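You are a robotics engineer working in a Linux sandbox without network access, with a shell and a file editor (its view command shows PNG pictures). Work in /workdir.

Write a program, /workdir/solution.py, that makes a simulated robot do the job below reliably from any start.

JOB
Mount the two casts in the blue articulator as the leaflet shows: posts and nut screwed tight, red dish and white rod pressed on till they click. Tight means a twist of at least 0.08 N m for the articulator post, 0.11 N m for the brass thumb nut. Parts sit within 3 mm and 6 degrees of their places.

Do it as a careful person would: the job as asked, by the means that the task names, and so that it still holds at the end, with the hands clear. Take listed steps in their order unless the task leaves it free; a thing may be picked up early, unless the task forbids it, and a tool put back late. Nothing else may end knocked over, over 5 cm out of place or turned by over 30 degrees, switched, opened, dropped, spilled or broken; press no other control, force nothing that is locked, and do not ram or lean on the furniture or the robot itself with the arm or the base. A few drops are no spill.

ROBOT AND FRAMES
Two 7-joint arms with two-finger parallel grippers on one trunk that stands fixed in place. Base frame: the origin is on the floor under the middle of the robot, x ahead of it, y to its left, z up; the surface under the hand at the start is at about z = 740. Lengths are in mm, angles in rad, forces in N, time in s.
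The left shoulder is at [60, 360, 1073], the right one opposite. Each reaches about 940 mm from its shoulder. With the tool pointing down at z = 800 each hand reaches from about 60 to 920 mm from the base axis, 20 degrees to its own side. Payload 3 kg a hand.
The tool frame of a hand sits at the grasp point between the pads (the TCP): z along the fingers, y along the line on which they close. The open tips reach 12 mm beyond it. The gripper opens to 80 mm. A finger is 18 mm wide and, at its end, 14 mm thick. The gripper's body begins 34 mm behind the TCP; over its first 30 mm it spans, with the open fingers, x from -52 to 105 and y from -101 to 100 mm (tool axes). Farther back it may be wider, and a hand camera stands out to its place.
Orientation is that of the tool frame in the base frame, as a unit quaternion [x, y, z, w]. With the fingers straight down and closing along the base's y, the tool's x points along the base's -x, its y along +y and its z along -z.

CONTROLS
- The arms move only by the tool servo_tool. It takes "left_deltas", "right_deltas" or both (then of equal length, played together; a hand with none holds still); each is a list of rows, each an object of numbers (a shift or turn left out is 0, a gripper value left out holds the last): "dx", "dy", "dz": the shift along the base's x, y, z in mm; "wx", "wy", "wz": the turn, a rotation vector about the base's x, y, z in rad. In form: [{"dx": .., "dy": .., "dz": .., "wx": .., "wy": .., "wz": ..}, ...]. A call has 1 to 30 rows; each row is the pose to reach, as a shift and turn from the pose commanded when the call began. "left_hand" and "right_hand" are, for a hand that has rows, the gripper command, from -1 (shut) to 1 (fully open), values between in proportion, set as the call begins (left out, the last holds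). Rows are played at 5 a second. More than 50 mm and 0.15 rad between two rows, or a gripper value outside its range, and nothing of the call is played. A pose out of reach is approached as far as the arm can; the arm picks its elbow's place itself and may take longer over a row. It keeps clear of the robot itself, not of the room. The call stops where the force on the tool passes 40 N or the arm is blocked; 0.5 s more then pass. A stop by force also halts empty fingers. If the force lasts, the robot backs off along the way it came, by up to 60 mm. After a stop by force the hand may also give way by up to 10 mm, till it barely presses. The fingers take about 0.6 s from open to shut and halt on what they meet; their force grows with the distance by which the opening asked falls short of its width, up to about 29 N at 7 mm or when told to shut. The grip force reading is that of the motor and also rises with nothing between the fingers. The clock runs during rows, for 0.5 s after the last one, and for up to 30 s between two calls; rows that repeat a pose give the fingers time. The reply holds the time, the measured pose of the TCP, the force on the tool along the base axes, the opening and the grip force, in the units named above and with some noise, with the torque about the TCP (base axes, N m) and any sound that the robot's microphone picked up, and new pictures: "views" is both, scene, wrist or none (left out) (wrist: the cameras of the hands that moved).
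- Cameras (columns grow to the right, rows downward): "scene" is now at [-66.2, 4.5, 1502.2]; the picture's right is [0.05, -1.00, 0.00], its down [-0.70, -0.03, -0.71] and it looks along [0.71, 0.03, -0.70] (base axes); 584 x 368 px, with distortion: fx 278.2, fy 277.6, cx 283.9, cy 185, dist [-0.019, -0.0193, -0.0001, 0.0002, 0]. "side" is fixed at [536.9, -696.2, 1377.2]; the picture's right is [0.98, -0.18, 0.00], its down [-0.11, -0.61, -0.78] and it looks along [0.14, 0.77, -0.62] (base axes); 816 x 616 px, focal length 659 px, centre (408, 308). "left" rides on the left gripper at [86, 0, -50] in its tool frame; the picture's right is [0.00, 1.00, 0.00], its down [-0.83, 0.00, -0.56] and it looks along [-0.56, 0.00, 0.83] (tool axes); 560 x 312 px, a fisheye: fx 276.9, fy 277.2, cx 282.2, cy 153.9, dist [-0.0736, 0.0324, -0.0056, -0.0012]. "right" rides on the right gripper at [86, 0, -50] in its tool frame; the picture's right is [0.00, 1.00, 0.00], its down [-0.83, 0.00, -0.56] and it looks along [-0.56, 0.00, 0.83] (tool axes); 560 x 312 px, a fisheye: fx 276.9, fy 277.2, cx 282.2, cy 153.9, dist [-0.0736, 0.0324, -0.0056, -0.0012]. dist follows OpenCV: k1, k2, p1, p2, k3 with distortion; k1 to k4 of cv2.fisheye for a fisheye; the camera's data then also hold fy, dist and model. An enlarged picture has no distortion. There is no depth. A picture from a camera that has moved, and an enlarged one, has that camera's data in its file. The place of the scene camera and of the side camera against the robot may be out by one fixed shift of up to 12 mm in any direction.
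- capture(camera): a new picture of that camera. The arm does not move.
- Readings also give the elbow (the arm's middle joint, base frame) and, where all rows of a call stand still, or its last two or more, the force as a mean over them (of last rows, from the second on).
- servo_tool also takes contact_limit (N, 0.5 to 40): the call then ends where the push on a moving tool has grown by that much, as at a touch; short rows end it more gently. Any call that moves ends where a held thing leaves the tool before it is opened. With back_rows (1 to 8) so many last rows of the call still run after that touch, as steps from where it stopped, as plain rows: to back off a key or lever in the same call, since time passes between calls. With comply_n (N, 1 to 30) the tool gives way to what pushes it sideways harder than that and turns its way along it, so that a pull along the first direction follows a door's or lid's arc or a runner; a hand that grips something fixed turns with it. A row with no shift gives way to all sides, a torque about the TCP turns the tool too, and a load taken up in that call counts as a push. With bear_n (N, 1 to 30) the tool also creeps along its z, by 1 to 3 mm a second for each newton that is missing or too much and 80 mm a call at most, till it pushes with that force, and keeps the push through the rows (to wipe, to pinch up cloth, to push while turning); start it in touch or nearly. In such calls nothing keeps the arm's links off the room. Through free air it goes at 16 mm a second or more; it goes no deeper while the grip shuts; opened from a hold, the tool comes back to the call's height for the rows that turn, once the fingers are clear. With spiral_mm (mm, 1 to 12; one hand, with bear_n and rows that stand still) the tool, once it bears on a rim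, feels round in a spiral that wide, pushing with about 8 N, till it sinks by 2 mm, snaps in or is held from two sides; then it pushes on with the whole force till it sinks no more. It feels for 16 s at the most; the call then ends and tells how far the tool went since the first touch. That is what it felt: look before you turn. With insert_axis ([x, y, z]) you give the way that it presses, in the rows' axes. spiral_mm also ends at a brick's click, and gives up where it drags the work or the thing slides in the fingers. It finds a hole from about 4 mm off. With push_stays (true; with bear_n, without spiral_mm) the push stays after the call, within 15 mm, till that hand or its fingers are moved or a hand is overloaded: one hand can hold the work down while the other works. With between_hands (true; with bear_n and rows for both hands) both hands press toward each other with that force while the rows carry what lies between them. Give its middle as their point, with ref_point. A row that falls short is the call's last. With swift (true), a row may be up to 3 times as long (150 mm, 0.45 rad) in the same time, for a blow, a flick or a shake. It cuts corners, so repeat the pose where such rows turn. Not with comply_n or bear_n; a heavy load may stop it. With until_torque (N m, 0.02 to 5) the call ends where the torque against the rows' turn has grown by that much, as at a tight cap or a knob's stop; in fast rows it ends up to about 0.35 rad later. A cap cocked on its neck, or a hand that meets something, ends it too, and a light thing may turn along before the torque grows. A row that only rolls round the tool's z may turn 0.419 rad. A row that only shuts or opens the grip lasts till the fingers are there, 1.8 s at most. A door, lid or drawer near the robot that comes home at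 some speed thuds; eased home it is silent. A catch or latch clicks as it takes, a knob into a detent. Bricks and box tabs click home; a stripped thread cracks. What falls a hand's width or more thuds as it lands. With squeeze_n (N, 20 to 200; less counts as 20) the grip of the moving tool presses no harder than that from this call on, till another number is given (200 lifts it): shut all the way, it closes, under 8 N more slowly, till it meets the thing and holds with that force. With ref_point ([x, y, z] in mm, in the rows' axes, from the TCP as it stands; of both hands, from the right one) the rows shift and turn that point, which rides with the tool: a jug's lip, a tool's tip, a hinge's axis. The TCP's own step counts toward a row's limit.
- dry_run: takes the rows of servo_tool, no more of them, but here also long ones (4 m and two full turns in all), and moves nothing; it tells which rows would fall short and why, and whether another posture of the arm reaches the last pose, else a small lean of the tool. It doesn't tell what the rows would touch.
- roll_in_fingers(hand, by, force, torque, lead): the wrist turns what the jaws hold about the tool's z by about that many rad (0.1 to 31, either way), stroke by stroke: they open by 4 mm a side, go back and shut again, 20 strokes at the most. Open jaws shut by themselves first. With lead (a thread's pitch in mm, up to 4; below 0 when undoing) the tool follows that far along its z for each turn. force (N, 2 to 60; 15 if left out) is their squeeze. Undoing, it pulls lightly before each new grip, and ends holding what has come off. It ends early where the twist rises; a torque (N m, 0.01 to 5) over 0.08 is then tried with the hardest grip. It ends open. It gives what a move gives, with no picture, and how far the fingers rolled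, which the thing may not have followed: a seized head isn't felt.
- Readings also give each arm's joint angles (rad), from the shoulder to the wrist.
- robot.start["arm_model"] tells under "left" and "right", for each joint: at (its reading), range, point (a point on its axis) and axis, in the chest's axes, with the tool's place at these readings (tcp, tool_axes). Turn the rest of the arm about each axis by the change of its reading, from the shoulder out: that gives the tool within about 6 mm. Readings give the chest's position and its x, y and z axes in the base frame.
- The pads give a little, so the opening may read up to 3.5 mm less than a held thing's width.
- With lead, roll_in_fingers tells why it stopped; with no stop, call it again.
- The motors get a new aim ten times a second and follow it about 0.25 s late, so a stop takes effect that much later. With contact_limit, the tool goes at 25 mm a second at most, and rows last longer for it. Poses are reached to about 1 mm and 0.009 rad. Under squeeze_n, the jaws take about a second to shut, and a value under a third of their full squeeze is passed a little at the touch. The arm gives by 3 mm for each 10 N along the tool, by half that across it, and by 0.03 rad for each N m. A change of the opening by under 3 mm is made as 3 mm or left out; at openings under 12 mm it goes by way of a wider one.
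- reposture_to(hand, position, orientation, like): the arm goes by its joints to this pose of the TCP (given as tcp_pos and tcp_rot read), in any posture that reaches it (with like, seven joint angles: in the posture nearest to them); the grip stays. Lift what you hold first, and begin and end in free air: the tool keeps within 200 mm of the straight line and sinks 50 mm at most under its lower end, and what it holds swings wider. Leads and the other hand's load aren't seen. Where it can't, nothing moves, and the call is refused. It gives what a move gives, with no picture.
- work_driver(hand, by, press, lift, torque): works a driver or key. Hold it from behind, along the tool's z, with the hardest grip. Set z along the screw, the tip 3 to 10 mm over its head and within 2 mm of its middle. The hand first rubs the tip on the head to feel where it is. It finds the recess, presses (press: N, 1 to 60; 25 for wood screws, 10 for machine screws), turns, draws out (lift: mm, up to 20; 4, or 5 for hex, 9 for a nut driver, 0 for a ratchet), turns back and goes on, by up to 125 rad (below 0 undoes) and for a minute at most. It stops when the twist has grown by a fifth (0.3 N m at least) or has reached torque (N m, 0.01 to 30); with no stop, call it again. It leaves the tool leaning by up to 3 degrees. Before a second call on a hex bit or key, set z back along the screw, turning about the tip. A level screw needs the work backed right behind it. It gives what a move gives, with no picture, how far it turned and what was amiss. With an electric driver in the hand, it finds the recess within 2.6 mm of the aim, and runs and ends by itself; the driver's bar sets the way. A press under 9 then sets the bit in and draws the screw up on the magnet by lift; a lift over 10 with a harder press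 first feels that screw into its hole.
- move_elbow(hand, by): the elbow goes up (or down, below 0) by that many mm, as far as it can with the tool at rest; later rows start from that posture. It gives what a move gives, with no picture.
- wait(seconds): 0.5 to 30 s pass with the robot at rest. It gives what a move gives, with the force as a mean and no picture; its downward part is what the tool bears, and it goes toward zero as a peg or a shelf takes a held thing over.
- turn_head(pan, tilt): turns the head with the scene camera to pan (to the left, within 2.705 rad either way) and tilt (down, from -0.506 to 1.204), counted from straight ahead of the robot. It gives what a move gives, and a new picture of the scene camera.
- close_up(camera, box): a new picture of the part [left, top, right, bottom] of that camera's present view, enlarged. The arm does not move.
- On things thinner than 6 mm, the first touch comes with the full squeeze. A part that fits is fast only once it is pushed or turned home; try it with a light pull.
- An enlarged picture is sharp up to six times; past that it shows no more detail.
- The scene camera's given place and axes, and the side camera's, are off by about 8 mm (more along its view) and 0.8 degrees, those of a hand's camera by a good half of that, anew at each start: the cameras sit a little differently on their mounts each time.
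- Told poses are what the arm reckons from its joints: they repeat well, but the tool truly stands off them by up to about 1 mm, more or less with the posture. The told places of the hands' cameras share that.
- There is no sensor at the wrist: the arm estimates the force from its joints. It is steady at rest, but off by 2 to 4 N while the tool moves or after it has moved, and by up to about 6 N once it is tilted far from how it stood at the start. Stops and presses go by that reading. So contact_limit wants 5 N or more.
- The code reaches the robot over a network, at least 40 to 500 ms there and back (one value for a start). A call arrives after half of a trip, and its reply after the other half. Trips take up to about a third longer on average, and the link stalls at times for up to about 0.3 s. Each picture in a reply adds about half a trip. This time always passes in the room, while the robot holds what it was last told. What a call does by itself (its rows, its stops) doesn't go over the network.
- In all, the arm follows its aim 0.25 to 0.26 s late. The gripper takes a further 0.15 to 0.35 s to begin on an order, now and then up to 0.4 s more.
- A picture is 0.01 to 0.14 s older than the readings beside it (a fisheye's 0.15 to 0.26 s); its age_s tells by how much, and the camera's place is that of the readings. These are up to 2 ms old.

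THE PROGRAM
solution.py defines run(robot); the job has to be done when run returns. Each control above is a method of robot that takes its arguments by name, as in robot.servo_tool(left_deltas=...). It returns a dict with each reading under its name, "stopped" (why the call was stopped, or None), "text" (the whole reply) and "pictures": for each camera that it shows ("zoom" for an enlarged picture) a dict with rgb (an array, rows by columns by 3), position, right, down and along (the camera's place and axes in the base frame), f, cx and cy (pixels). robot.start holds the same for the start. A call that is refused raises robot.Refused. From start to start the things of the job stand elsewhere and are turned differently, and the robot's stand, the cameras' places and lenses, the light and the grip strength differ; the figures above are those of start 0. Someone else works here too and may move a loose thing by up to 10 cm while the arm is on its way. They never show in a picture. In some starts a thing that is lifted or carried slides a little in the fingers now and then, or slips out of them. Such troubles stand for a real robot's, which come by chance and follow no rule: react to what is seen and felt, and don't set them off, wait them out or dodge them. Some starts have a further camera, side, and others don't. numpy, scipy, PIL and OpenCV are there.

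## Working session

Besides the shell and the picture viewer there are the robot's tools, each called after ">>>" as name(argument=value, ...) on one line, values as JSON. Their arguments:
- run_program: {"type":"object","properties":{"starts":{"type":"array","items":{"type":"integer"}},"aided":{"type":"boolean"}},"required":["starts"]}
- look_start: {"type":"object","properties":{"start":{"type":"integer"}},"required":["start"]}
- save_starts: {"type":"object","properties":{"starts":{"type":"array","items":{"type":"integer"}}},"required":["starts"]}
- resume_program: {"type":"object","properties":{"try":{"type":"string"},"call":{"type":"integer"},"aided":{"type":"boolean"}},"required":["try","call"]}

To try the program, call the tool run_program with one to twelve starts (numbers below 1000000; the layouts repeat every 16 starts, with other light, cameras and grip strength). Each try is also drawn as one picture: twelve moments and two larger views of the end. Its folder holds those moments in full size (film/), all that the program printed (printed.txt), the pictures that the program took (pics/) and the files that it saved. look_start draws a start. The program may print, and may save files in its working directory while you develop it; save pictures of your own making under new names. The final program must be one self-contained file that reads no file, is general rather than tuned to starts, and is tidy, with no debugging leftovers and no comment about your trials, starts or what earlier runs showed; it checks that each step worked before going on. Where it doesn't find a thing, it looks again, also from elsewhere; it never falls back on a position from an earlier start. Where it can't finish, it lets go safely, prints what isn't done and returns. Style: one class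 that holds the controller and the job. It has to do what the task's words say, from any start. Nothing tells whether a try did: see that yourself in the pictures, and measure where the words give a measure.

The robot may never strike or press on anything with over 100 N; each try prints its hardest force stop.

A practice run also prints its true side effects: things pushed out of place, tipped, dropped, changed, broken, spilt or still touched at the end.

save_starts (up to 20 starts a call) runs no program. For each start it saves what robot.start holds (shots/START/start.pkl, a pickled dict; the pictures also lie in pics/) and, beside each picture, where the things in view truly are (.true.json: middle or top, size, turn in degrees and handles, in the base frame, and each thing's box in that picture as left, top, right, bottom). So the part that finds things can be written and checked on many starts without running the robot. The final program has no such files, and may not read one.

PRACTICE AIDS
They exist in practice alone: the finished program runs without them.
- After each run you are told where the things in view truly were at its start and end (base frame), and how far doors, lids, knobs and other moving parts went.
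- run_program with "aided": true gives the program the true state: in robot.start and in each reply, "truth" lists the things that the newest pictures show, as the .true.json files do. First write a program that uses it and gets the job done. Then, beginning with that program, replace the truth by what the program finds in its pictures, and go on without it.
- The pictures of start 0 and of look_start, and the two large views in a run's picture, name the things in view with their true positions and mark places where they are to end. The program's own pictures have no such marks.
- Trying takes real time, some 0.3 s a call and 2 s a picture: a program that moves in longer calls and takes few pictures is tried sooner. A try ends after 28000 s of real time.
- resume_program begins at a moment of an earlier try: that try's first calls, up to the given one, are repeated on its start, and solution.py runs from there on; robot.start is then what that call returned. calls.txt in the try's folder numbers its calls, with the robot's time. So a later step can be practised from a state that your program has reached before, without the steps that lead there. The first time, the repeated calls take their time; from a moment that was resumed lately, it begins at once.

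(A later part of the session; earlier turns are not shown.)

```bash
cd /workdir && cat dev.py lg.sh sm.sh sub.py vw.py; ./sm.sh 016 1 6 11 | cut -c1-220
```

```text
# dev tracing
import time as _t, pickle as _p, traceback as _tb, re as _re, builtins as _b, sys as _sys
_L=open('log.txt','w'); _M=[None]; _V=[]
def _log(*a):
    m=_M[0]; _b.print('%6.0f'%(m.state['time'] if m else 0),*a,file=_L,flush=True)
def print(*a): _log('PRINT',*a)
def _f(p):
    return '(%.1f %.1f %.1f|y%.1f l%.1f)'%(*p[:3,3],heading(p),lean(p))
def _tl(p): return '(%.1f %.1f %.1f|y%.0f t%.1f)'%(*p[:3,3],heading(p@DOWN),tilts(p))
class _Robot:
    def __init__(s,r): s._r=r; s.start=r.start; s.Refused=r.Refused; s.n=0
    def __getattr__(s,k):
        f=getattr(s._r,k)
        def g(**a):
            r=f(**a); s.n+=1
            x=[l for l in r['text'].split('\n') if l and not _re.match(r'(time|left_|right_|chest|head |stops so far|picture|zoom|scene|left|right|side)',l)]
            if (r['stopped'] or x) and k not in('close_up','capture','turn_head'):
                h=a.get('hand') or ('left' if 'left_deltas' in a else 'right')
                _log('   #%d'%s.n,k[:5],{q:v for q,v in a.items() if 'deltas' not in q and q!='hand'},np.round(r[h+'_tcp_pos'],1),'F',np.round(r[h+'_ft_force']),'w',r[h+'_gripper_width'],'|',' / '.join(x)[:260])
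            return r
        return g
_j0=judged; _fit0=fit
def judged(kind,start,views,*a,**k):
    r=_j0(kind,start,views,*a,**k); c=_sys._getframe(1).f_code.co_name
    if c=='<genexpr>': c=_sys._getframe(2).f_code.co_name
    if c!='best_fit':
        d=inv(start)@r.pose; _log('     fit',c,kind,len(views),'%.2f/%.2f'%(r.edges,r.score),_f(r.pose),'d',d[:3,3].round(1))
        for v in views: getattr(v,'drawn',{})[kind]=r.pose
    return r
def fit(model,start,views,*a,**k):
    r=_fit0(model,start,views,*a,**k)
    if 0:
        T=_M[0].tool(_M[0].load.hand); d=inv(T)@r[0]@inv(start)@T; _log('     held %.2f'%r[1],d[:3,3].round(1),(rotvec(d)/DEG).round(1)); views[0].drawn[_M[0].load.kind]=r[0]
    return r
def _wrap(name):
    f=getattr(Mounting,name)
    def g(s,*a,**k):
        arg=' '.join(getattr(x,'name',None) or getattr(x,'kind',None) or (x if isinstance(x,str) else '') for x in a)
        if name=='take': p=a[0]; arg=f'{p.part.kind} {p.hand} cost{p.cost:.1f} {_tl(p.part.pose@p.grasp)} -> {_tl(p.goal@p.grasp)} open{p.opening:.0f} aside{p.aside}'
        if name not in('shoot','creep','check','carry_out','weigh_up'): _log('#%d'%s.robot.n,name,arg)
        if name=='carry_out' and not s.load: _save(s)
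        h0=s.load.held if name=='weigh_up' else None
        r=f(s,*a,**k)
        if name=='weigh_up': d=s.load.held@inv(h0); _log('     held',d[:3,3].round(1),(rotvec(d)/DEG).round(1)); a[0].drawn[s.load.kind]=s.tool(s.load.hand)@s.load.held
        if name=='shoot': r.n=s.robot.n; r.drawn={}; _V.append(Record(**{**r.__dict__,'rgb':None,'cache':{},'carried':[]}))
        if name=='take': _log('     width',s.load.width)
        if name=='creep': _log('     creep short %.1f'%r,_tl(s.tool(a[0])))
        if name=='insert': _log('     insert',r,(s.tool(a[1])[:3,3]-a[2][:3,3]).round(1))
        if name=='check': _log('     CHECK',a[0].name,_f(inv(s.seat(a[0]))@s.mounted[a[0].name].pose),'nominal',_f(inv(seats(s.frame.pose)[a[0].name])@s.mounted[a[0].name].pose))
        if name=='take_stock': _log(*[f'{t.kind}{"LOST"*bool(t.lost)}{_f(t.pose)}' for t in s.things])
        return r
    setattr(Mounting,name,g)
for _n in 'weigh_up carry_out survey take_stock search take set_down relay draw_frame_near insert place check screw press shoot creep untangle'.split(): _wrap(_n)
def _save(m):
    d={k:v for k,v in m.__dict__.items() if k not in('robot','assembly_views','state','survey','draw_frame_near')}
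    _p.dump(d,open('state_%d.pkl'%m.robot.n,'wb'))
def run(robot):
    import os; t=_t.time(); R=_Robot(robot)
    if robot.start['time']>5:
        f,n=open('/workdir/resume.txt').read().split(); m=Mounting.__new__(Mounting); m.__dict__.update(_p.load(open(f'/workdir/runs/{f}/state_{n}.pkl','rb')))
        m.robot=R; m.state=dict(robot.start); m.assembly_views={h:[] for h in SIDES}; m.survey=m.draw_frame_near=lambda:None; m.note(R.wait(seconds=0.5))
        _b.print(f,n,file=_L)
    else: m=Mounting(R)
    _M[0]=m
    try: m.run()
    except Exception: _log(_tb.format_exc()); _b.print('CRASH',_tb.format_exc()[-300:])
    _log('real %.0f s, cpu %.0f s'%(_t.time()-t,_t.process_time()))
    _p.dump(dict(views=_V,things=m.things),open('views.pkl','wb'))
    _b.print([l for l in open('log.txt') if 'PRINT' in l][-1][:60])
# lg.sh RUN START [from-pattern] : compact log
f=runs/$(printf %03d $((10#$1)))_start$2/log.txt
sed -n "/${3:-.}/,/${4:-ZZZZ}/p" $f | grep -v 'fit follow_frame' | sed -E 's/the force on the tool changed by as much as was asked.*/touch/; s/stopped in row/row/; s/ \((left|right) hand\)//; s/stopped: the twist at the wrist rose to the torque asked for/TIGHT/; s/; the commanded pose.*//; s/ +/ /g; s/.contact_limit.: /cl/' | cut -c1-210
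# sm.sh RUN START.. : only the unusual lines
r=$1; shift
for s in "$@"; do echo "== $s"; ./lg.sh $r $s | awk '/ held /{x=$0; gsub(/[][]/," ",x); split(x,a," "); if (a[3]^2+a[4]^2+a[5]^2>5 || a[6]^2+a[7]^2+a[8]^2>6) print p" |"$0; next} / take /{p=$4" "$5} /PRINT|bear_n|relay|search|thud|limit at|blocked|left the tool|hand_over|Error|insert False|crack|untangle| press /' | sed -E "s/\{'bear_n.*-1\]\}/SPIRAL/; s/the (left|right) tool went since the first touch//; s/\(the readings.*//" | cut -c1-150 | uniq -f2 | head -${N:-30}; done
def sub(f,a,b):
    f='/workdir/'+(f if '.' in f else f'src/{f}.py'); s=open(f).read(); assert s.count(a)>=1,(f,a); open(f,'w').write(s.replace(a,b,1))
def between(f,a,z,b):
    f='/workdir/'+(f if '.' in f else f'src/{f}.py'); s=open(f).read(); i=s.index(a); j=s.index(z,i) if z else len(s); open(f,'w').write(s[:i]+b+s[j:])
# python vw.py RUN n1 n2 ... | a-b   : montage of a run's views (call numbers) with the fits drawn
from data import *
from PIL import ImageDraw
import re
def folder(run): return glob.glob(f'/workdir/runs/{run}*')[0] if ':' not in run else '/workdir/runs/%03d_start%d'%tuple(map(int,run.split(':')))
def load(run,want=None):
    D=pickle.load(open(folder(run)+'/views.pkl','rb'))
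    for v,f in zip(D['views'][::-1],sorted(glob.glob(folder(run)+'/pics/*_zoom.png'),key=lambda f:-int(f.split('/')[-1].split('_')[0]))):
        if v.rgb is None and (want is None or v.n in want): v.rgb=np.array(Image.open(f).convert('RGB'))
    return D
if __name__=='__main__':
    want=set(); plain='-p' in sys.argv; 
    for a in sys.argv[2:]:
        if a=='-p': continue
        x=list(map(int,a.split('-'))); want|=set(range(x[0],x[-1]+1))
    ims=[]; D=load(sys.argv[1],want)
    for v in D['views']:
        if v.n in want:
            im=draw(v,[] if plain else getattr(v,'drawn',{}).items()); ImageDraw.Draw(im).text((4,4),str(v.n),fill=(255,255,0)); ims.append(im)
    n=len(ims); cols=n if n<=3 else 2 if n==4 else 3 if n<=9 else 4
    mont('/workdir/m.png',ims,cols,min(1,1300/560/cols)); print(n)
== 1
 292 #103 servo {} [753.5 77.4 862.1] F [-2. 3. -4.] w 13.6 | row 2: the force on the tool passed its limit at 44 N 
 293 #103 untangle left
 297 PRINT right post: the left arm didn't get there (row 2: the force on the tool passed its limit at 44 N 
black plate | 485 #156 servo {} [691.9 128.9 822.9] F [-1. -0. 0.] w 28.6 | heard: thud / row 17: the held thing left the tool
 489 PRINT black plate: the black plate slipped out of the fingers
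 489 #156 search black plate
 636 PRINT bite record: the bite record isn't where it was
 636 #226 search bite record
 1168 PRINT The casts are mounted.
== 6
black plate | 447 #130 servo {} [707.2 78.9 798.1] F [ 0. -1. 1.] w 18.1 | row 15: the held thing left the tool
 451 PRINT black plate: the black plate slipped out of the fingers
 451 #130 search black plate
 470 #137 relay black plate black plate
 470 PRINT black plate: found no way to take it
 470 #137 relay black plate black plate
 470 PRINT black plate: found no way to take it
 470 #137 relay black plate black plate
 470 PRINT black plate: found no way to take it
 470 #137 relay black plate black plate
 470 PRINT black plate: found no way to take it
 470 #137 relay black plate black plate
 470 PRINT black plate: found no way to take it
 488 PRINT Not done: black plate, red dish, lower cast, bite record, upper cast, orange plate, bow, nut, white rod, guide pin
== 11
black plate | 439 #130 servo {} [698.1 131.7 841.8] F [ 0. 1. -1.] w 0.0 | row 12: the held thing left the tool
 442 PRINT black plate: the black plate slipped out of the fingers
 442 #130 search black plate
 509 #156 servo SPIRAL [693.3 133.4 777.4] F [1. 2. 8.] w 51.1 | : [-4.9, 2.9, -0.3]
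 528 #158 servo SPIRAL [691.8 132.3 777.4] F [-0. 1. 1.] w 51.1 | : [-0.6, -0.7, 0.0] / row 3: it sank and bears again
 536 insert False [-4.7 1.4 5.2]
black plate | 545 #165 servo {} [691.8 132. 855.4] F [0. 2. 1.] w 0.0 | row 23: the held thing left the tool
 551 PRINT black plate: the black plate slipped out of the fingers
 551 #165 search black plate
 598 #190 servo {'left_hand': 0.5349999999999999} [691.7 132.7 772. ] F [-1. 0. -1.] w 52.5 | row 1: the force on the tool passed its limit at 40 N 
 830 PRINT bow: the bow isn't where it was
 830 #297 search bow
 1250 PRINT The casts are mounted.
```

```bash
cd /workdir && ./lg.sh 016 1 'place right post' 'place red dish' | cut -c1-190
```

```text
 272 #93 place right post
 280 fit measure post 2 0.57/0.52 (812.6 -3.7 748.4|y-1.4 l0.1) d [1.3 0.3 0.4]
 280 fit measure post 1 0.60/0.54 (812.7 -3.8 748.2|y-6.0 l0.4) d [ 0.1 -0.1 -0.1]
 280 #97 take post left cost6.6 (812.6 -3.7 822.0|y-45 t35.0) -> (751.9 77.4 831.7|y-45 t35.0) open37 aside0
 286 creep short -0.3 (813.0 -3.2 821.6|y-45 t34.9)
 288 width 19.4
 292 #103 servo {} [753.5 77.4 862.1] F [-2. 3. -4.] w 13.6 | row 2: the force on the tool passed its limit at 44 N (the readings are from after the stop)
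 293 #103 untangle left
 297 PRINT right post: the left arm didn't get there (row 2: the force on the tool passed its limit at 44 N (the readings are from after the stop)
 297 #105 set_down 
 300 held [-0.2 0.6 0.5] [ 0.2 -0.5 -0.1]
 301 #109 servo {cl5.5} [836.9 90.2 835.6] F [-0. 3. 1.] w 13.4 | row 4: touch
 303 creep short 24.1 (836.9 90.2 835.6|y-15 t34.4)
 306 #111 place right post
 326 fit measure post 2 0.24/0.13 (834.7 92.2 763.6|y30.4 l4.2) d [-1.3 3.1 2.1]
 326 fit measure post 1 0.57/0.52 (836.6 91.3 739.0|y4.5 l0.8) d [ 0.2 -0.1 0.6]
 329 fit measure post 3 0.52/0.46 (836.5 91.2 739.8|y-1.8 l0.2) d [ 0.1 -0.1 -0.2]
 329 fit measure post 1 0.63/0.56 (836.5 91.2 740.1|y-10.3 l0.1) d [ 0. -0. 0.2]
 329 #122 take post left cost5.0 (836.4 91.2 818.0|y-15 t22.0) -> (755.5 73.3 835.2|y-45 t22.0) open37 aside0
 336 creep short 0.5 (835.8 91.7 818.2|y-15 t22.1)
 337 width 19.0
 342 held [ 0.7 1. -0.7] [ 1.3 0. -0.5]
 342 #128 insert right post left 
 344 #131 servo {cl6} [755.9 72.5 840.1] F [-2. 2. -0.] w 19.0 | row 6: touch
 346 creep short 7.1 (755.9 72.5 840.1|y-45 t21.9)
 346 insert True [0.3 0.2 5.1]
 353 fit check post 2 0.60/0.53 (755.7 74.1 762.3|y-29.1 l0.1) d [ 0.2 -0.5 -0.5]
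 353 fit check post 2 0.60/0.54 (755.7 74.1 762.3|y0.6 l0.1) d [ 0. -0.1 4.5]
 353 CHECK right post (0.0 -0.1 4.5|y-0.0 l0.1) nominal (0.0 -0.1 4.5|y-0.0 l0.1)
 353 #136 screw right post
 363 creep short -0.3 (755.9 74.0 837.0|y-68 t0.3)
 363 #139 roll_ {'by': 25, 'force': 20, 'torque': 0.13, 'lead': 1} [756.1 72.2 833.4] F [ 0. -0. -0.] w 31.4 | fingers rolled: 18.5 / strokes: 7
 426 #140 roll_ {'by': 25, 'force': 20, 'torque': 0.13, 'lead': 1} [755.6 72.1 833.2] F [ 0. 0. -0.] w 31.5 | fingers rolled: 0.035 / strokes: 2 / TIGHT
 447 #141 roll_ {'by': 25, 'force': 20, 'torque': 0.13, 'lead': 1} [755.7 71.8 833.4] F [ 0. -0. 0.] w 31.5 | fingers rolled: 0.017 / strokes: 2 / TIGHT
 468 fit check post 2 0.51/0.45 (755.5 73.4 759.1|y-1.1 l0.3) d [-0.5 -0.1 -3.2]
 468 fit check post 2 0.51/0.45 (755.5 73.4 759.1|y-0.7 l0.3) d [-0.5 -0.2 1.3]
 468 CHECK right post (-0.5 -0.2 1.3|y0.0 l0.3) nominal (-0.5 -0.2 1.3|y0.0 l0.3)
 468 #147 place black plate
 476 fit measure black plate 2 0.56/0.52 (702.0 274.2 748.2|y179.9 l0.3) d [ 0.4 -0.1 0.2]
 476 fit measure black plate 1 0.61/0.55 (702.2 273.8 748.0|y180.0 l0.2) d [-0.1 0.4 -0.2]
 476 #151 take black plate left cost4.3 (702.0 274.2 762.0|y-90 t0.0) -> (692.3 129.0 771.8|y-90 t0.0) open68 aside0
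 482 creep short -0.3 (701.9 274.7 761.7|y-90 t0.3)
 483 width 50.9
 485 #156 servo {} [691.9 128.9 822.9] F [-1. -0. 0.] w 28.6 | heard: thud / row 17: the held thing left the tool
 489 PRINT black plate: the black plate slipped out of the fingers
 489 #156 place black plate
 489 #156 search black plate
 525 fit measure black plate 2 0.50/0.46 (692.4 128.2 758.0|y179.6 l0.2) d [ 0.1 -0.2 0.2]
 525 fit measure black plate 1 0.50/0.47 (692.5 128.2 758.1|y179.7 l0.1) d [-0.1 0.1 0.1]
 525 #171 take black plate left cost4.8 (692.5 128.2 772.0|y-90 t0.2) -> (691.8 128.4 771.3|y-90 t0.0) open68 aside0
 531 creep short -0.0 (693.1 128.2 772.0|y-90 t0.5)
 533 width 50.9
 537 held [-0.3 0.6 0.5] [-0.2 0.1 0. ]
 537 #177 insert black plate left 
 541 creep short 1.9 (692.5 128.6 772.3|y-90 t0.6)
 541 insert True [ 0.8 -0.4 -0.1]
 549 fit check black plate 2 0.49/0.46 (692.8 128.8 757.9|y179.5 l0.0) d [ 0.2 -0.6 -0.1]
 549 fit check black plate 2 0.49/0.46 (692.8 128.8 757.9|y-0.5 l0.1) d [ 0.6 0.2 -0.2]
 549 CHECK black plate (0.6 0.2 -0.2|y-0.1 l0.0) nominal (0.6 0.2 -0.2|y-0.1 l0.0)
 549 #184 place red dish
```

```bash
cd /workdir && ./lg.sh 016 11 'place black plate' 'place red dish' | cut -c1-190; echo; ./lg.sh 016 6 'place black plate' 'relay' | cut -c1-190;  echo; ./lg.sh 016 0 'place black plate' 'place red' | cut -c1-190
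```

```text
 421 #121 place black plate
 429 fit measure black plate 2 0.60/0.56 (674.8 270.4 747.7|y177.7 l0.4) d [-0.3 1. -0.3]
 429 fit measure black plate 1 0.60/0.54 (674.8 270.7 748.1|y-2.3 l0.1) d [0. 0.3 0.3]
 429 #125 take black plate left cost4.3 (674.8 270.4 762.0|y-92 t0.0) -> (697.6 131.0 771.7|y-90 t0.0) open68 aside0
 435 creep short 0.5 (675.3 270.7 762.5|y-93 t0.5)
 437 width 50.9
 439 #130 servo {} [698.1 131.7 841.8] F [ 0. 1. -1.] w 0.0 | row 12: the held thing left the tool
 442 PRINT black plate: the black plate slipped out of the fingers
 442 #130 place black plate
 442 #130 search black plate
 485 fit measure black plate 2 0.44/0.38 (668.6 200.8 751.5|y-180.0 l19.0) d [-0.1 0.4 -0.2]
 485 fit measure black plate 1 0.41/0.35 (668.6 200.8 751.7|y0.1 l19.2) d [-0. -0.1 0.1]
 485 #146 take black plate left cost14.5 (667.1 205.1 764.7|y89 t28.5) -> (697.6 131.0 771.4|y-90 t10.0) open68 aside0
 491 creep short 0.2 (667.5 205.2 765.0|y89 t28.6)
 493 width 51.1
 505 held [ 0.3 -0.3 -0.1] [ 0.6 0.4 -0. ]
 505 #153 insert black plate left 
 507 #155 servo {cl6} [697.9 130.5 777.4] F [-0. 1. -0.] w 51.1 | row 6: touch
 509 creep short 7.3 (697.9 130.5 777.4|y-91 t10.0)
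 509 #156 servo {'bear_n': 8, 'spiral_mm': 3.5, 'insert_axis': [0, 0, -1]} [693.3 133.4 777.4] F [1. 2. 8.] w 51.1 | the left tool went since the first touch: [-4.9, 2.9, -0.3]
 526 #157 servo {cl5.5} [692.5 133. 777.3] F [1. 0. 0.] w 51.1 | row 5: touch
 528 creep short 7.2 (692.5 133.0 777.3|y-91 t9.6)
 528 #158 servo {'bear_n': 8, 'spiral_mm': 3.5, 'insert_axis': [0, 0, -1]} [691.8 132.3 777.4] F [-0. 1. 1.] w 51.1 | the left tool went since the first touch: [-0.6, -0.7, 0.0] / row 3: it 
 534 #159 servo {cl5.5} [692.7 132.3 777.3] F [-1. 1. 0.] w 51.1 | row 4: touch
 536 creep short 7.2 (692.7 132.3 777.3|y-91 t9.6)
 536 insert False [-4.7 1.4 5.2]
 545 #165 servo {} [691.8 132. 855.4] F [0. 2. 1.] w 0.0 | row 23: the held thing left the tool
 551 PRINT black plate: the black plate slipped out of the fingers
 551 #165 place black plate
 551 #165 search black plate
 580 fit measure black plate 2 0.45/0.40 (657.7 138.5 757.8|y163.6 l0.3) d [-0.1 0.2 -0.5]
 580 fit measure black plate 1 0.48/0.43 (657.6 138.3 758.0|y163.5 l0.0) d [0. 0.3 0.2]
 580 #180 take black plate left cost5.4 (657.7 138.5 771.8|y-16 t0.3) -> (692.1 133.1 771.8|y-1 t0.0) open68 aside0
 586 creep short -0.1 (658.1 138.5 771.7|y-16 t0.3)
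 588 width 51.4
 592 held [-0.7 0.5 -0.3] [-0.2 0.4 1.1]
 592 #186 insert black plate left 
 598 creep short 2.4 (692.0 133.1 771.8|y-0 t1.0)
 598 insert True [0.2 0.2 0.4]
 598 #190 servo {'left_hand': 0.5349999999999999} [691.7 132.7 772. ] F [-1. 0. -1.] w 52.5 | row 1: the force on the tool passed its limit at 40 N (the readings are from after the stop)
 607 fit check black plate 2 0.51/0.47 (692.4 133.1 757.6|y179.4 l0.1) d [ 0.4 0.4 -0.6]
 607 fit check black plate 2 0.50/0.47 (692.4 133.1 757.6|y-0.6 l0.1) d [-0.2 -0.3 -0.1]
 607 CHECK black plate (-0.2 -0.3 -0.1|y0.2 l0.1) nominal (-0.2 -0.3 -0.1|y0.2 l0.1)
 607 #194 place red dish

 428 #121 place black plate
 437 fit measure black plate 2 0.52/0.48 (651.2 222.2 747.5|y179.9 l0.3) d [ 0.2 -0.1 -0.5]
 437 fit measure black plate 1 0.58/0.52 (651.4 222.1 747.6|y180.0 l0.2) d [-0.2 0.1 0.1]
 437 #125 take black plate left cost4.2 (651.2 222.2 762.0|y-90 t0.0) -> (706.4 79.4 770.8|y-90 t0.0) open68 aside0
 443 creep short 0.1 (652.0 222.6 762.1|y-90 t0.1)
 445 width 51.0
 447 #130 servo {} [707.2 78.9 798.1] F [ 0. -1. 1.] w 18.1 | row 15: the held thing left the tool
 451 PRINT black plate: the black plate slipped out of the fingers
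 451 #130 place black plate
 451 #130 search black plate
 470 #137 relay black plate black plate
 470 #137 place black plate
 470 #137 relay black plate black plate
 470 #137 place black plate
 470 #137 relay black plate black plate
 470 #137 place black plate
 470 #137 relay black plate black plate
 470 #137 place black plate
 470 #137 relay black plate black plate

 440 #137 place black plate
 461 fit measure black plate 2 0.62/0.56 (671.3 164.9 747.8|y-177.6 l0.2) d [ 0.3 0.5 -0.2]
 461 fit measure black plate 1 0.62/0.55 (671.4 165.1 748.2|y-177.5 l0.1) d [-0.1 -0.2 0.4]
 461 #146 take black plate left cost4.2 (671.3 164.9 762.0|y-88 t0.0) -> (657.7 30.6 771.9|y-91 t0.0) open68 aside0
 466 creep short 0.6 (671.0 164.5 762.6|y-88 t0.4)
 468 width 50.9
 475 held [ 0.1 0.1 -0.4] [ 0.1 -0. -0.1]
 475 #152 insert black plate left 
 481 creep short 2.5 (658.0 30.3 773.0|y-91 t0.5)
 481 insert True [ 0.6 -0. 0.5]
 489 fit check black plate 2 0.55/0.51 (658.0 30.8 758.2|y179.1 l0.1) d [-0.1 -0.4 -0.7]
 489 fit check black plate 2 0.55/0.51 (658.0 30.8 758.2|y-0.9 l0.1) d [ 0.6 0.3 -0.1]
 489 CHECK black plate (0.6 0.3 -0.1|y-0.3 l0.1) nominal (0.6 0.3 -0.1|y-0.3 l0.1)
 489 #160 place red dish
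```

```bash
cd /workdir
cat src/geo.py | sed -n 1,140p; python vw.py 16:6 131-137; ./lg.sh 016 6 | head -5 | cut -c1-600
```

```text
# ---------------------------------------------------------------- poses

def pose(shift=(0, 0, 0), turn=(0, 0, 0)):
    """A 4 x 4 pose from a shift and a rotation vector or matrix."""
    out = np.eye(4)
    turn = np.asarray(turn, float)
    out[:3, :3] = turn if turn.ndim == 2 else Rotation.from_rotvec(turn).as_matrix()
    out[:3, 3] = shift
    return out


def spin(degrees):
    return pose(turn=(0, 0, degrees * DEG))


def pitch(degrees):
    return pose(turn=(0, degrees * DEG, 0))


def inv(p):
    return np.linalg.inv(p)


def carry(p, points):
    return np.asarray(points, float) @ p[:3, :3].T + p[:3, 3]


def rotvec(p):
    return Rotation.from_matrix(p[:3, :3]).as_rotvec()


def unit(v):
    return v / np.maximum(np.linalg.norm(v, axis=-1, keepdims=True), 1e-9)


def norm(v):
    return float(np.linalg.norm(v))


def dot(a, b):
    return (a * b).sum(-1)


def heading(p):
    return np.arctan2(p[1, 0] - p[0, 1], p[0, 0] + p[1, 1]) / DEG


def lean(p):
    return np.arccos(np.clip(p[2, 2], -1, 1)) / DEG


def wrap(degrees, period=360):
    return (degrees + period / 2) % period - period / 2


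def nudge(p, step, about=None):
    """The pose shifted by step[:3] and turned by step[3:] (outer axes) about a point."""
    about = p[:3, 3] if about is None else np.asarray(about, float)
    turn = step[3:] if len(step) > 3 else (0, 0, 0)
    return pose(about + step[:3], turn) @ pose(-about) @ p


def swing(a, b):
    """The shortest rotation vector that takes direction a to direction b."""
    axis = np.cross(a, b)
    return unit(axis) * np.arctan2(norm(axis), np.dot(a, b))


# ---------------------------------------------------------------- shapes

HOLLOWS = ("hole", "pit")

# Per colour: the mean and spread of (log red / green, log blue / green), their correlation, and the range of brightness.
COLOURS = {
    "none": (0, 0, 9, 9, 0, 0, 300),
    "steel": (0, 0, 9, 9, 0, 0, 300),
    "black": (0.03, -0.04, 0.075, 0.1, -0.7, 0, 85),
    "white": (0.03, -0.03, 0.035, 0.05, -0.6, 130, 300),
    "blue": (-0.44, 0.37, 0.17, 0.14, -0.9, 0, 300),
    "red": (0.85, -0.04, 0.17, 0.08, 0, 0, 300),
    "orange": (0.44, -0.69, 0.055, 0.1, -0.5, 90, 300),
    "yellow": (0.07, -0.35, 0.025, 0.06, -0.3, 70, 300),
    "green": (-0.15, -0.09, 0.04, 0.035, 0, 60, 300),
    "purple": (0.33, 0.54, 0.09, 0.12, 0.3, 0, 300),
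    "brass": (0.24, -0.73, 0.08, 0.13, -0.75, 30, 170),
    "wood": (0.19, -0.31, 0.045, 0.07, -0.8, 50, 300),
    "grey": (-0.07, 0.05, 0.04, 0.04, -0.6, 60, 220),
}
STEEL = list(COLOURS).index("steel")


def level(outline, z):
    return np.c_[outline, np.full(len(outline), float(z))]


def prism(outline, low, high):
    return np.array([level(outline, low), level(outline, high)])


def lathe(profile, x=0.0, y=0.0, sides=36):
    """A round solid from (radius, height) pairs, from the bottom up."""
    angle = np.arange(sides) * 2 * np.pi / sides
    ring = np.c_[np.cos(angle), np.sin(angle)]
    return np.array([level(ring * r + (x, y), z) for r, z in profile])


def rounded(corners, radii, steps=5):
    """An anticlockwise polygon with its corners rounded."""
    corners = np.asarray(corners, float)
    out = []
    for i, r in enumerate(np.broadcast_to(radii, len(corners))):
        here = corners[i]
        if r == 0:
            out.append(here)
            continue
        a, b = unit(corners[i - 1] - here), unit(corners[(i + 1) % len(corners)] - here)
        half = np.arccos(a @ b) / 2
        centre = here + unit(a + b) * r / np.sin(half)
        first = here + a * r / np.tan(half) - centre
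        for t in np.arctan2(first[1], first[0]) + np.linspace(0, np.pi - 2 * half, steps):
            out.append(centre + r * np.array([np.cos(t), np.sin(t)]))
    return np.array(out)


def oblong(length, width, radius=0.0, x=0.0, y=0.0):
    half = np.array([(1, -1), (1, 1), (-1, 1), (-1, -1)]) * (length / 2, width / 2)
    return rounded(half + (x, y), radius)


def mirrored(half):
    """A whole outline from its half with y <= 0, listed from the front to the back."""
    half = np.asarray(half, float)
    return np.r_[half, [p * (1, -1) for p in half[::-1] if p[1] != 0]]


def edge_samples(rings, hollow, spacing):
    """Points along the edges of a solid: place, direction and the normals of both faces."""
    after = np.roll(rings, -1, axis=1)
    side = unit(np.cross(after[1:] - rings[:-1], rings[1:] - after[:-1]))
    cap = np.broadcast_to(UP, (1,) + rings.shape[1:])
3
 0 #2 survey 
 68 #47 take_stock 
 68 frame(750.1 80.0 740.0|y0.1 l0.0) bow(697.9 -198.3 748.0|y-3.4 l0.0) orange plate(748.8 306.2 748.0|y-0.0 l0.0) bite record(659.4 402.1 748.0|y-0.1 l0.0) dish(813.2 370.4 740.0|y0.0 l0.0) lower cast(654.1 3
 68 #47 draw_frame_near 
 106 fit measure frame 2 0.58/0.53 (749.6 79.3 739.1|y0.2 l0.3) d [-0.5 -0.7 -0.9]
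```

View /workdir/m.png

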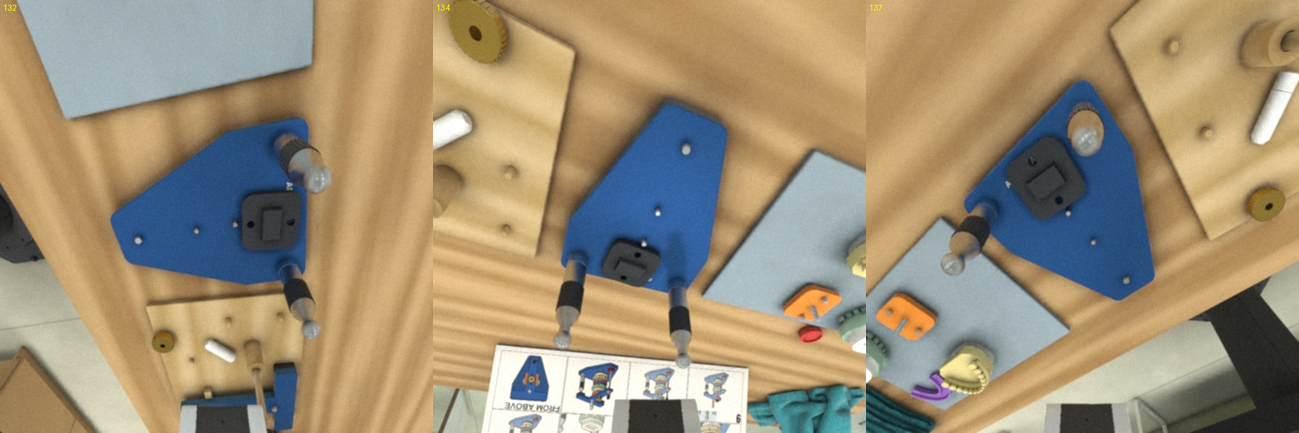

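```bash
cd /workdir && sed -n 152,226p src/geo.py; cat src/head.py; ls runs/016_start6/*.pkl; cat t18.py | head -40
```

```text
    count = np.ceil(length / spacing - 0.013).astype(int)
    edge = np.repeat(np.arange(len(count)), count)
    part = (np.arange(len(edge)) - np.repeat(np.cumsum(count) - count, count) + 0.5) / count[edge]
    place = start[edge] + (end - start)[edge] * part[:, None]
    return place, unit(end - start)[edge], one[edge], two[edge], (length / np.maximum(count, 1))[edge]


def thinned(points, spacing):
    return points[np.unique(np.rint(points / spacing), axis=0, return_index=True)[1]]


def build(solids, spacing=1.5, cell=0.5):
    """A model from (rings, colour) pairs: samples of its edges and its skin, and cells that hold its colours."""
    columns = zip(*(edge_samples(rings, role in HOLLOWS and role, spacing) for rings, role in solids))
    place, along, one, two, length = map(np.concatenate, columns)
    corners = np.concatenate([rings.reshape(-1, 3) for rings, _ in solids])
    low, high = corners.min(0), corners.max(0)
    origin = low - 2 * cell
    cells = np.zeros(np.ceil((high - origin) / cell).astype(int)[::-1] + 3, np.uint8)
    for rings, role in solids:
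        heights = rings[:, 0, 2]
        for k, layer in enumerate(cells):
            z = origin[2] + k * cell
            if heights[0] - 1e-6 <= z <= heights[-1] + 1e-6:
                i = min(np.searchsorted(heights, z, "right"), len(heights) - 1)
                mix = (z - heights[i - 1]) / max(heights[i] - heights[i - 1], 1e-9)
                ring = (rings[i - 1] * (1 - mix) + rings[i] * mix - origin)[:, :2] / cell
                paint = 0 if role in HOLLOWS else list(COLOURS).index(role)
                cv2.fillPoly(layer, [np.rint(ring * 16).astype(np.int32)], paint, shift=4)
    skin = np.argwhere((cells > 0) & ~ndimage.binary_erosion(cells > 0))[:, ::-1] * cell + origin
    skin = thinned(skin, spacing)
    model = Record(place=place, along=along, one=one, two=two, length=length, outward=unit(one + two),
                   low=low, high=high, middle=(low + high) / 2, radius=norm(high - low) / 2,
                   cells=cells, origin=origin, cell=cell, skin=skin)
    model.colour = paint_at(model, place - 0.9 * model.outward)
    model.tinted = skin[paint_at(model, skin) > STEEL]
    model.coarse = thinned(skin, 3)
    return model


def paint_at(model, points):
    index = np.clip(np.rint((points - model.origin) / model.cell).astype(int), 0, np.array(model.cells.shape[::-1]) - 1)
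    return model.cells[index[..., 2], index[..., 1], index[..., 0]]


def shadowed(model, points, eye):
    """Which points (in the model's axes) the model hides from the eye."""
    ray = unit(eye - points)
    slope = np.where(np.abs(ray) < 1e-6, 1e-6, ray)
    a, b = (model.low - points) / slope, (model.high - points) / slope
    enter = np.maximum(np.minimum(a, b).max(1), 0.8)
    leave = np.minimum(np.maximum(a, b).min(1), np.linalg.norm(eye - points, axis=1))
    hit = leave > enter
    steps = enter[hit, None] + (leave - enter)[hit, None] * np.linspace(0, 1, 24) ** 1.5
    hit[hit] = paint_at(model, points[hit, None] + ray[hit, None] * steps[..., None]).any(axis=1)
    return hit


def visible_edges(model, eye, others=(), every=1):
    """The edge samples that an eye (in the model's axes) sees: indices, which are plain outlines, and weights.

    A flat face that is seen at a glancing angle mirrors its surroundings, so its near edge counts and not its far one.
    """
    ray = unit(eye - model.place)
    a, b = dot(model.one, ray), dot(model.two, ray)
    sharp = dot(model.one, model.two) < 0.8
    outline = (a * b < 0) & ~(sharp & (np.maximum(a, b) < 0.35))
    crease = sharp & (a > 0) & (b > 0)
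    weight = np.select([outline, crease & (np.minimum(a, b) < 0.35), crease], [1.0, 1.0, 0.5], 0.25)
    index = np.flatnonzero((a * b < 0) | crease)[::every]
    lifted = model.place[index] + model.outward[index]
    seen = (paint_at(model, lifted) == 0) & ~shadowed(model, lifted, eye)
    for other, into in others:
        seen[seen] = ~shadowed(other, carry(into, lifted[seen]), carry(into, eye))
    return index[seen], outline[index[seen]], weight[index[seen]]
"""Mounts two dental casts in the blue articulator, in the order of its leaflet.

The parts are found by their colours and measured by fitting their shapes to the edges in the hand
cameras' pictures. Each is looked at again before it is taken, before it is set down and afterwards.
Lengths are in mm and angles in degrees, unless they go to the robot.
"""

from collections import Counter
from types import SimpleNamespace as Record

import cv2
import numpy as np
from scipy import ndimage
from scipy.spatial.transform import Rotation

DEG = np.pi / 180
UP = np.array([0.0, 0.0, 1.0])
TABLE = 740.0
runs/016_start6/state_121.pkl
runs/016_start6/state_130.pkl
runs/016_start6/state_137.pkl
runs/016_start6/state_62.pkl
runs/016_start6/state_92.pkl
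runs/016_start6/views.pkl
from data import *
W=pickle.load(open('worlds.pkl','rb'))
def d(p): return 'NONE' if not p else f'{p.hand[0]}{p.cost:.0f} {tilts(p.part.pose@p.grasp):.0f}/{tilts(p.goal@p.grasp):.0f}'+(f' a{p.aside}' if p.aside else '')
for s in map(int,sys.argv[1:] or STARTS):
    things,cl,area,wood,seen=W[s]; t0=time.time(); frame=things[0]
    w=surroundings(things,cl)
    for t in things:
        t.failed=[]
        if t.kind not in BOARDS: t.pose=settled(t.kind,t.pose,w)
    others=things[1:]; room=(ndimage.binary_erosion(wood|footprints([frame],area,wood.shape,15),iterations=6))&~footprints(others,area,wood.shape,6)
    free=lambda p: room[tuple(np.rint((p[:,:2]-area[0])/GRID).astype(int).T[::-1])]
    wo=surroundings(others,cl); dd=plan_pull(frame.pose,wo,free); goal=frame.pose@pose((-dd,0,0))
    line=f'{s} pull {dd}'
    frame.pose=goal; S=seats(goal); loose=[t for t in others]
    for st in STEPS:
        best=None
        for t in [t for t in loose if t.kind==st.kind]:
            b=surroundings(things,cl); rest=[x for x in things if x is not t]; a=surroundings(rest,cl)
            p=plan_carry(t,alike(t.kind,S[st.name]),b,a)
            if p and (not best or p.cost<best.cost): best=p
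        if best: t=best.part
        if not best or best.cost>6.5: line+=f' | {st.kind[:3]} {d(best)}'
        if not best or best.cost>11:
            t1=time.time(); spots=free_spots(flat_room(wood,area,things),area,a,MODELS[t.kind].radius)
            p=plan_relay(t,S[st.name],b,a,a,spots); line+=f' RELAY {d(p)}'+(f' tot{p.total:.0f} {p.goal[:3,3].round()} {lean(p.goal):.0f}' if p else '')+' %.0fs'%(time.time()-t1)
        loose=[x for x in loose if x is not t]; t.pose=S[st.name]
    print(line,'| %.0fs'%(time.time()-t0),flush=True)
```

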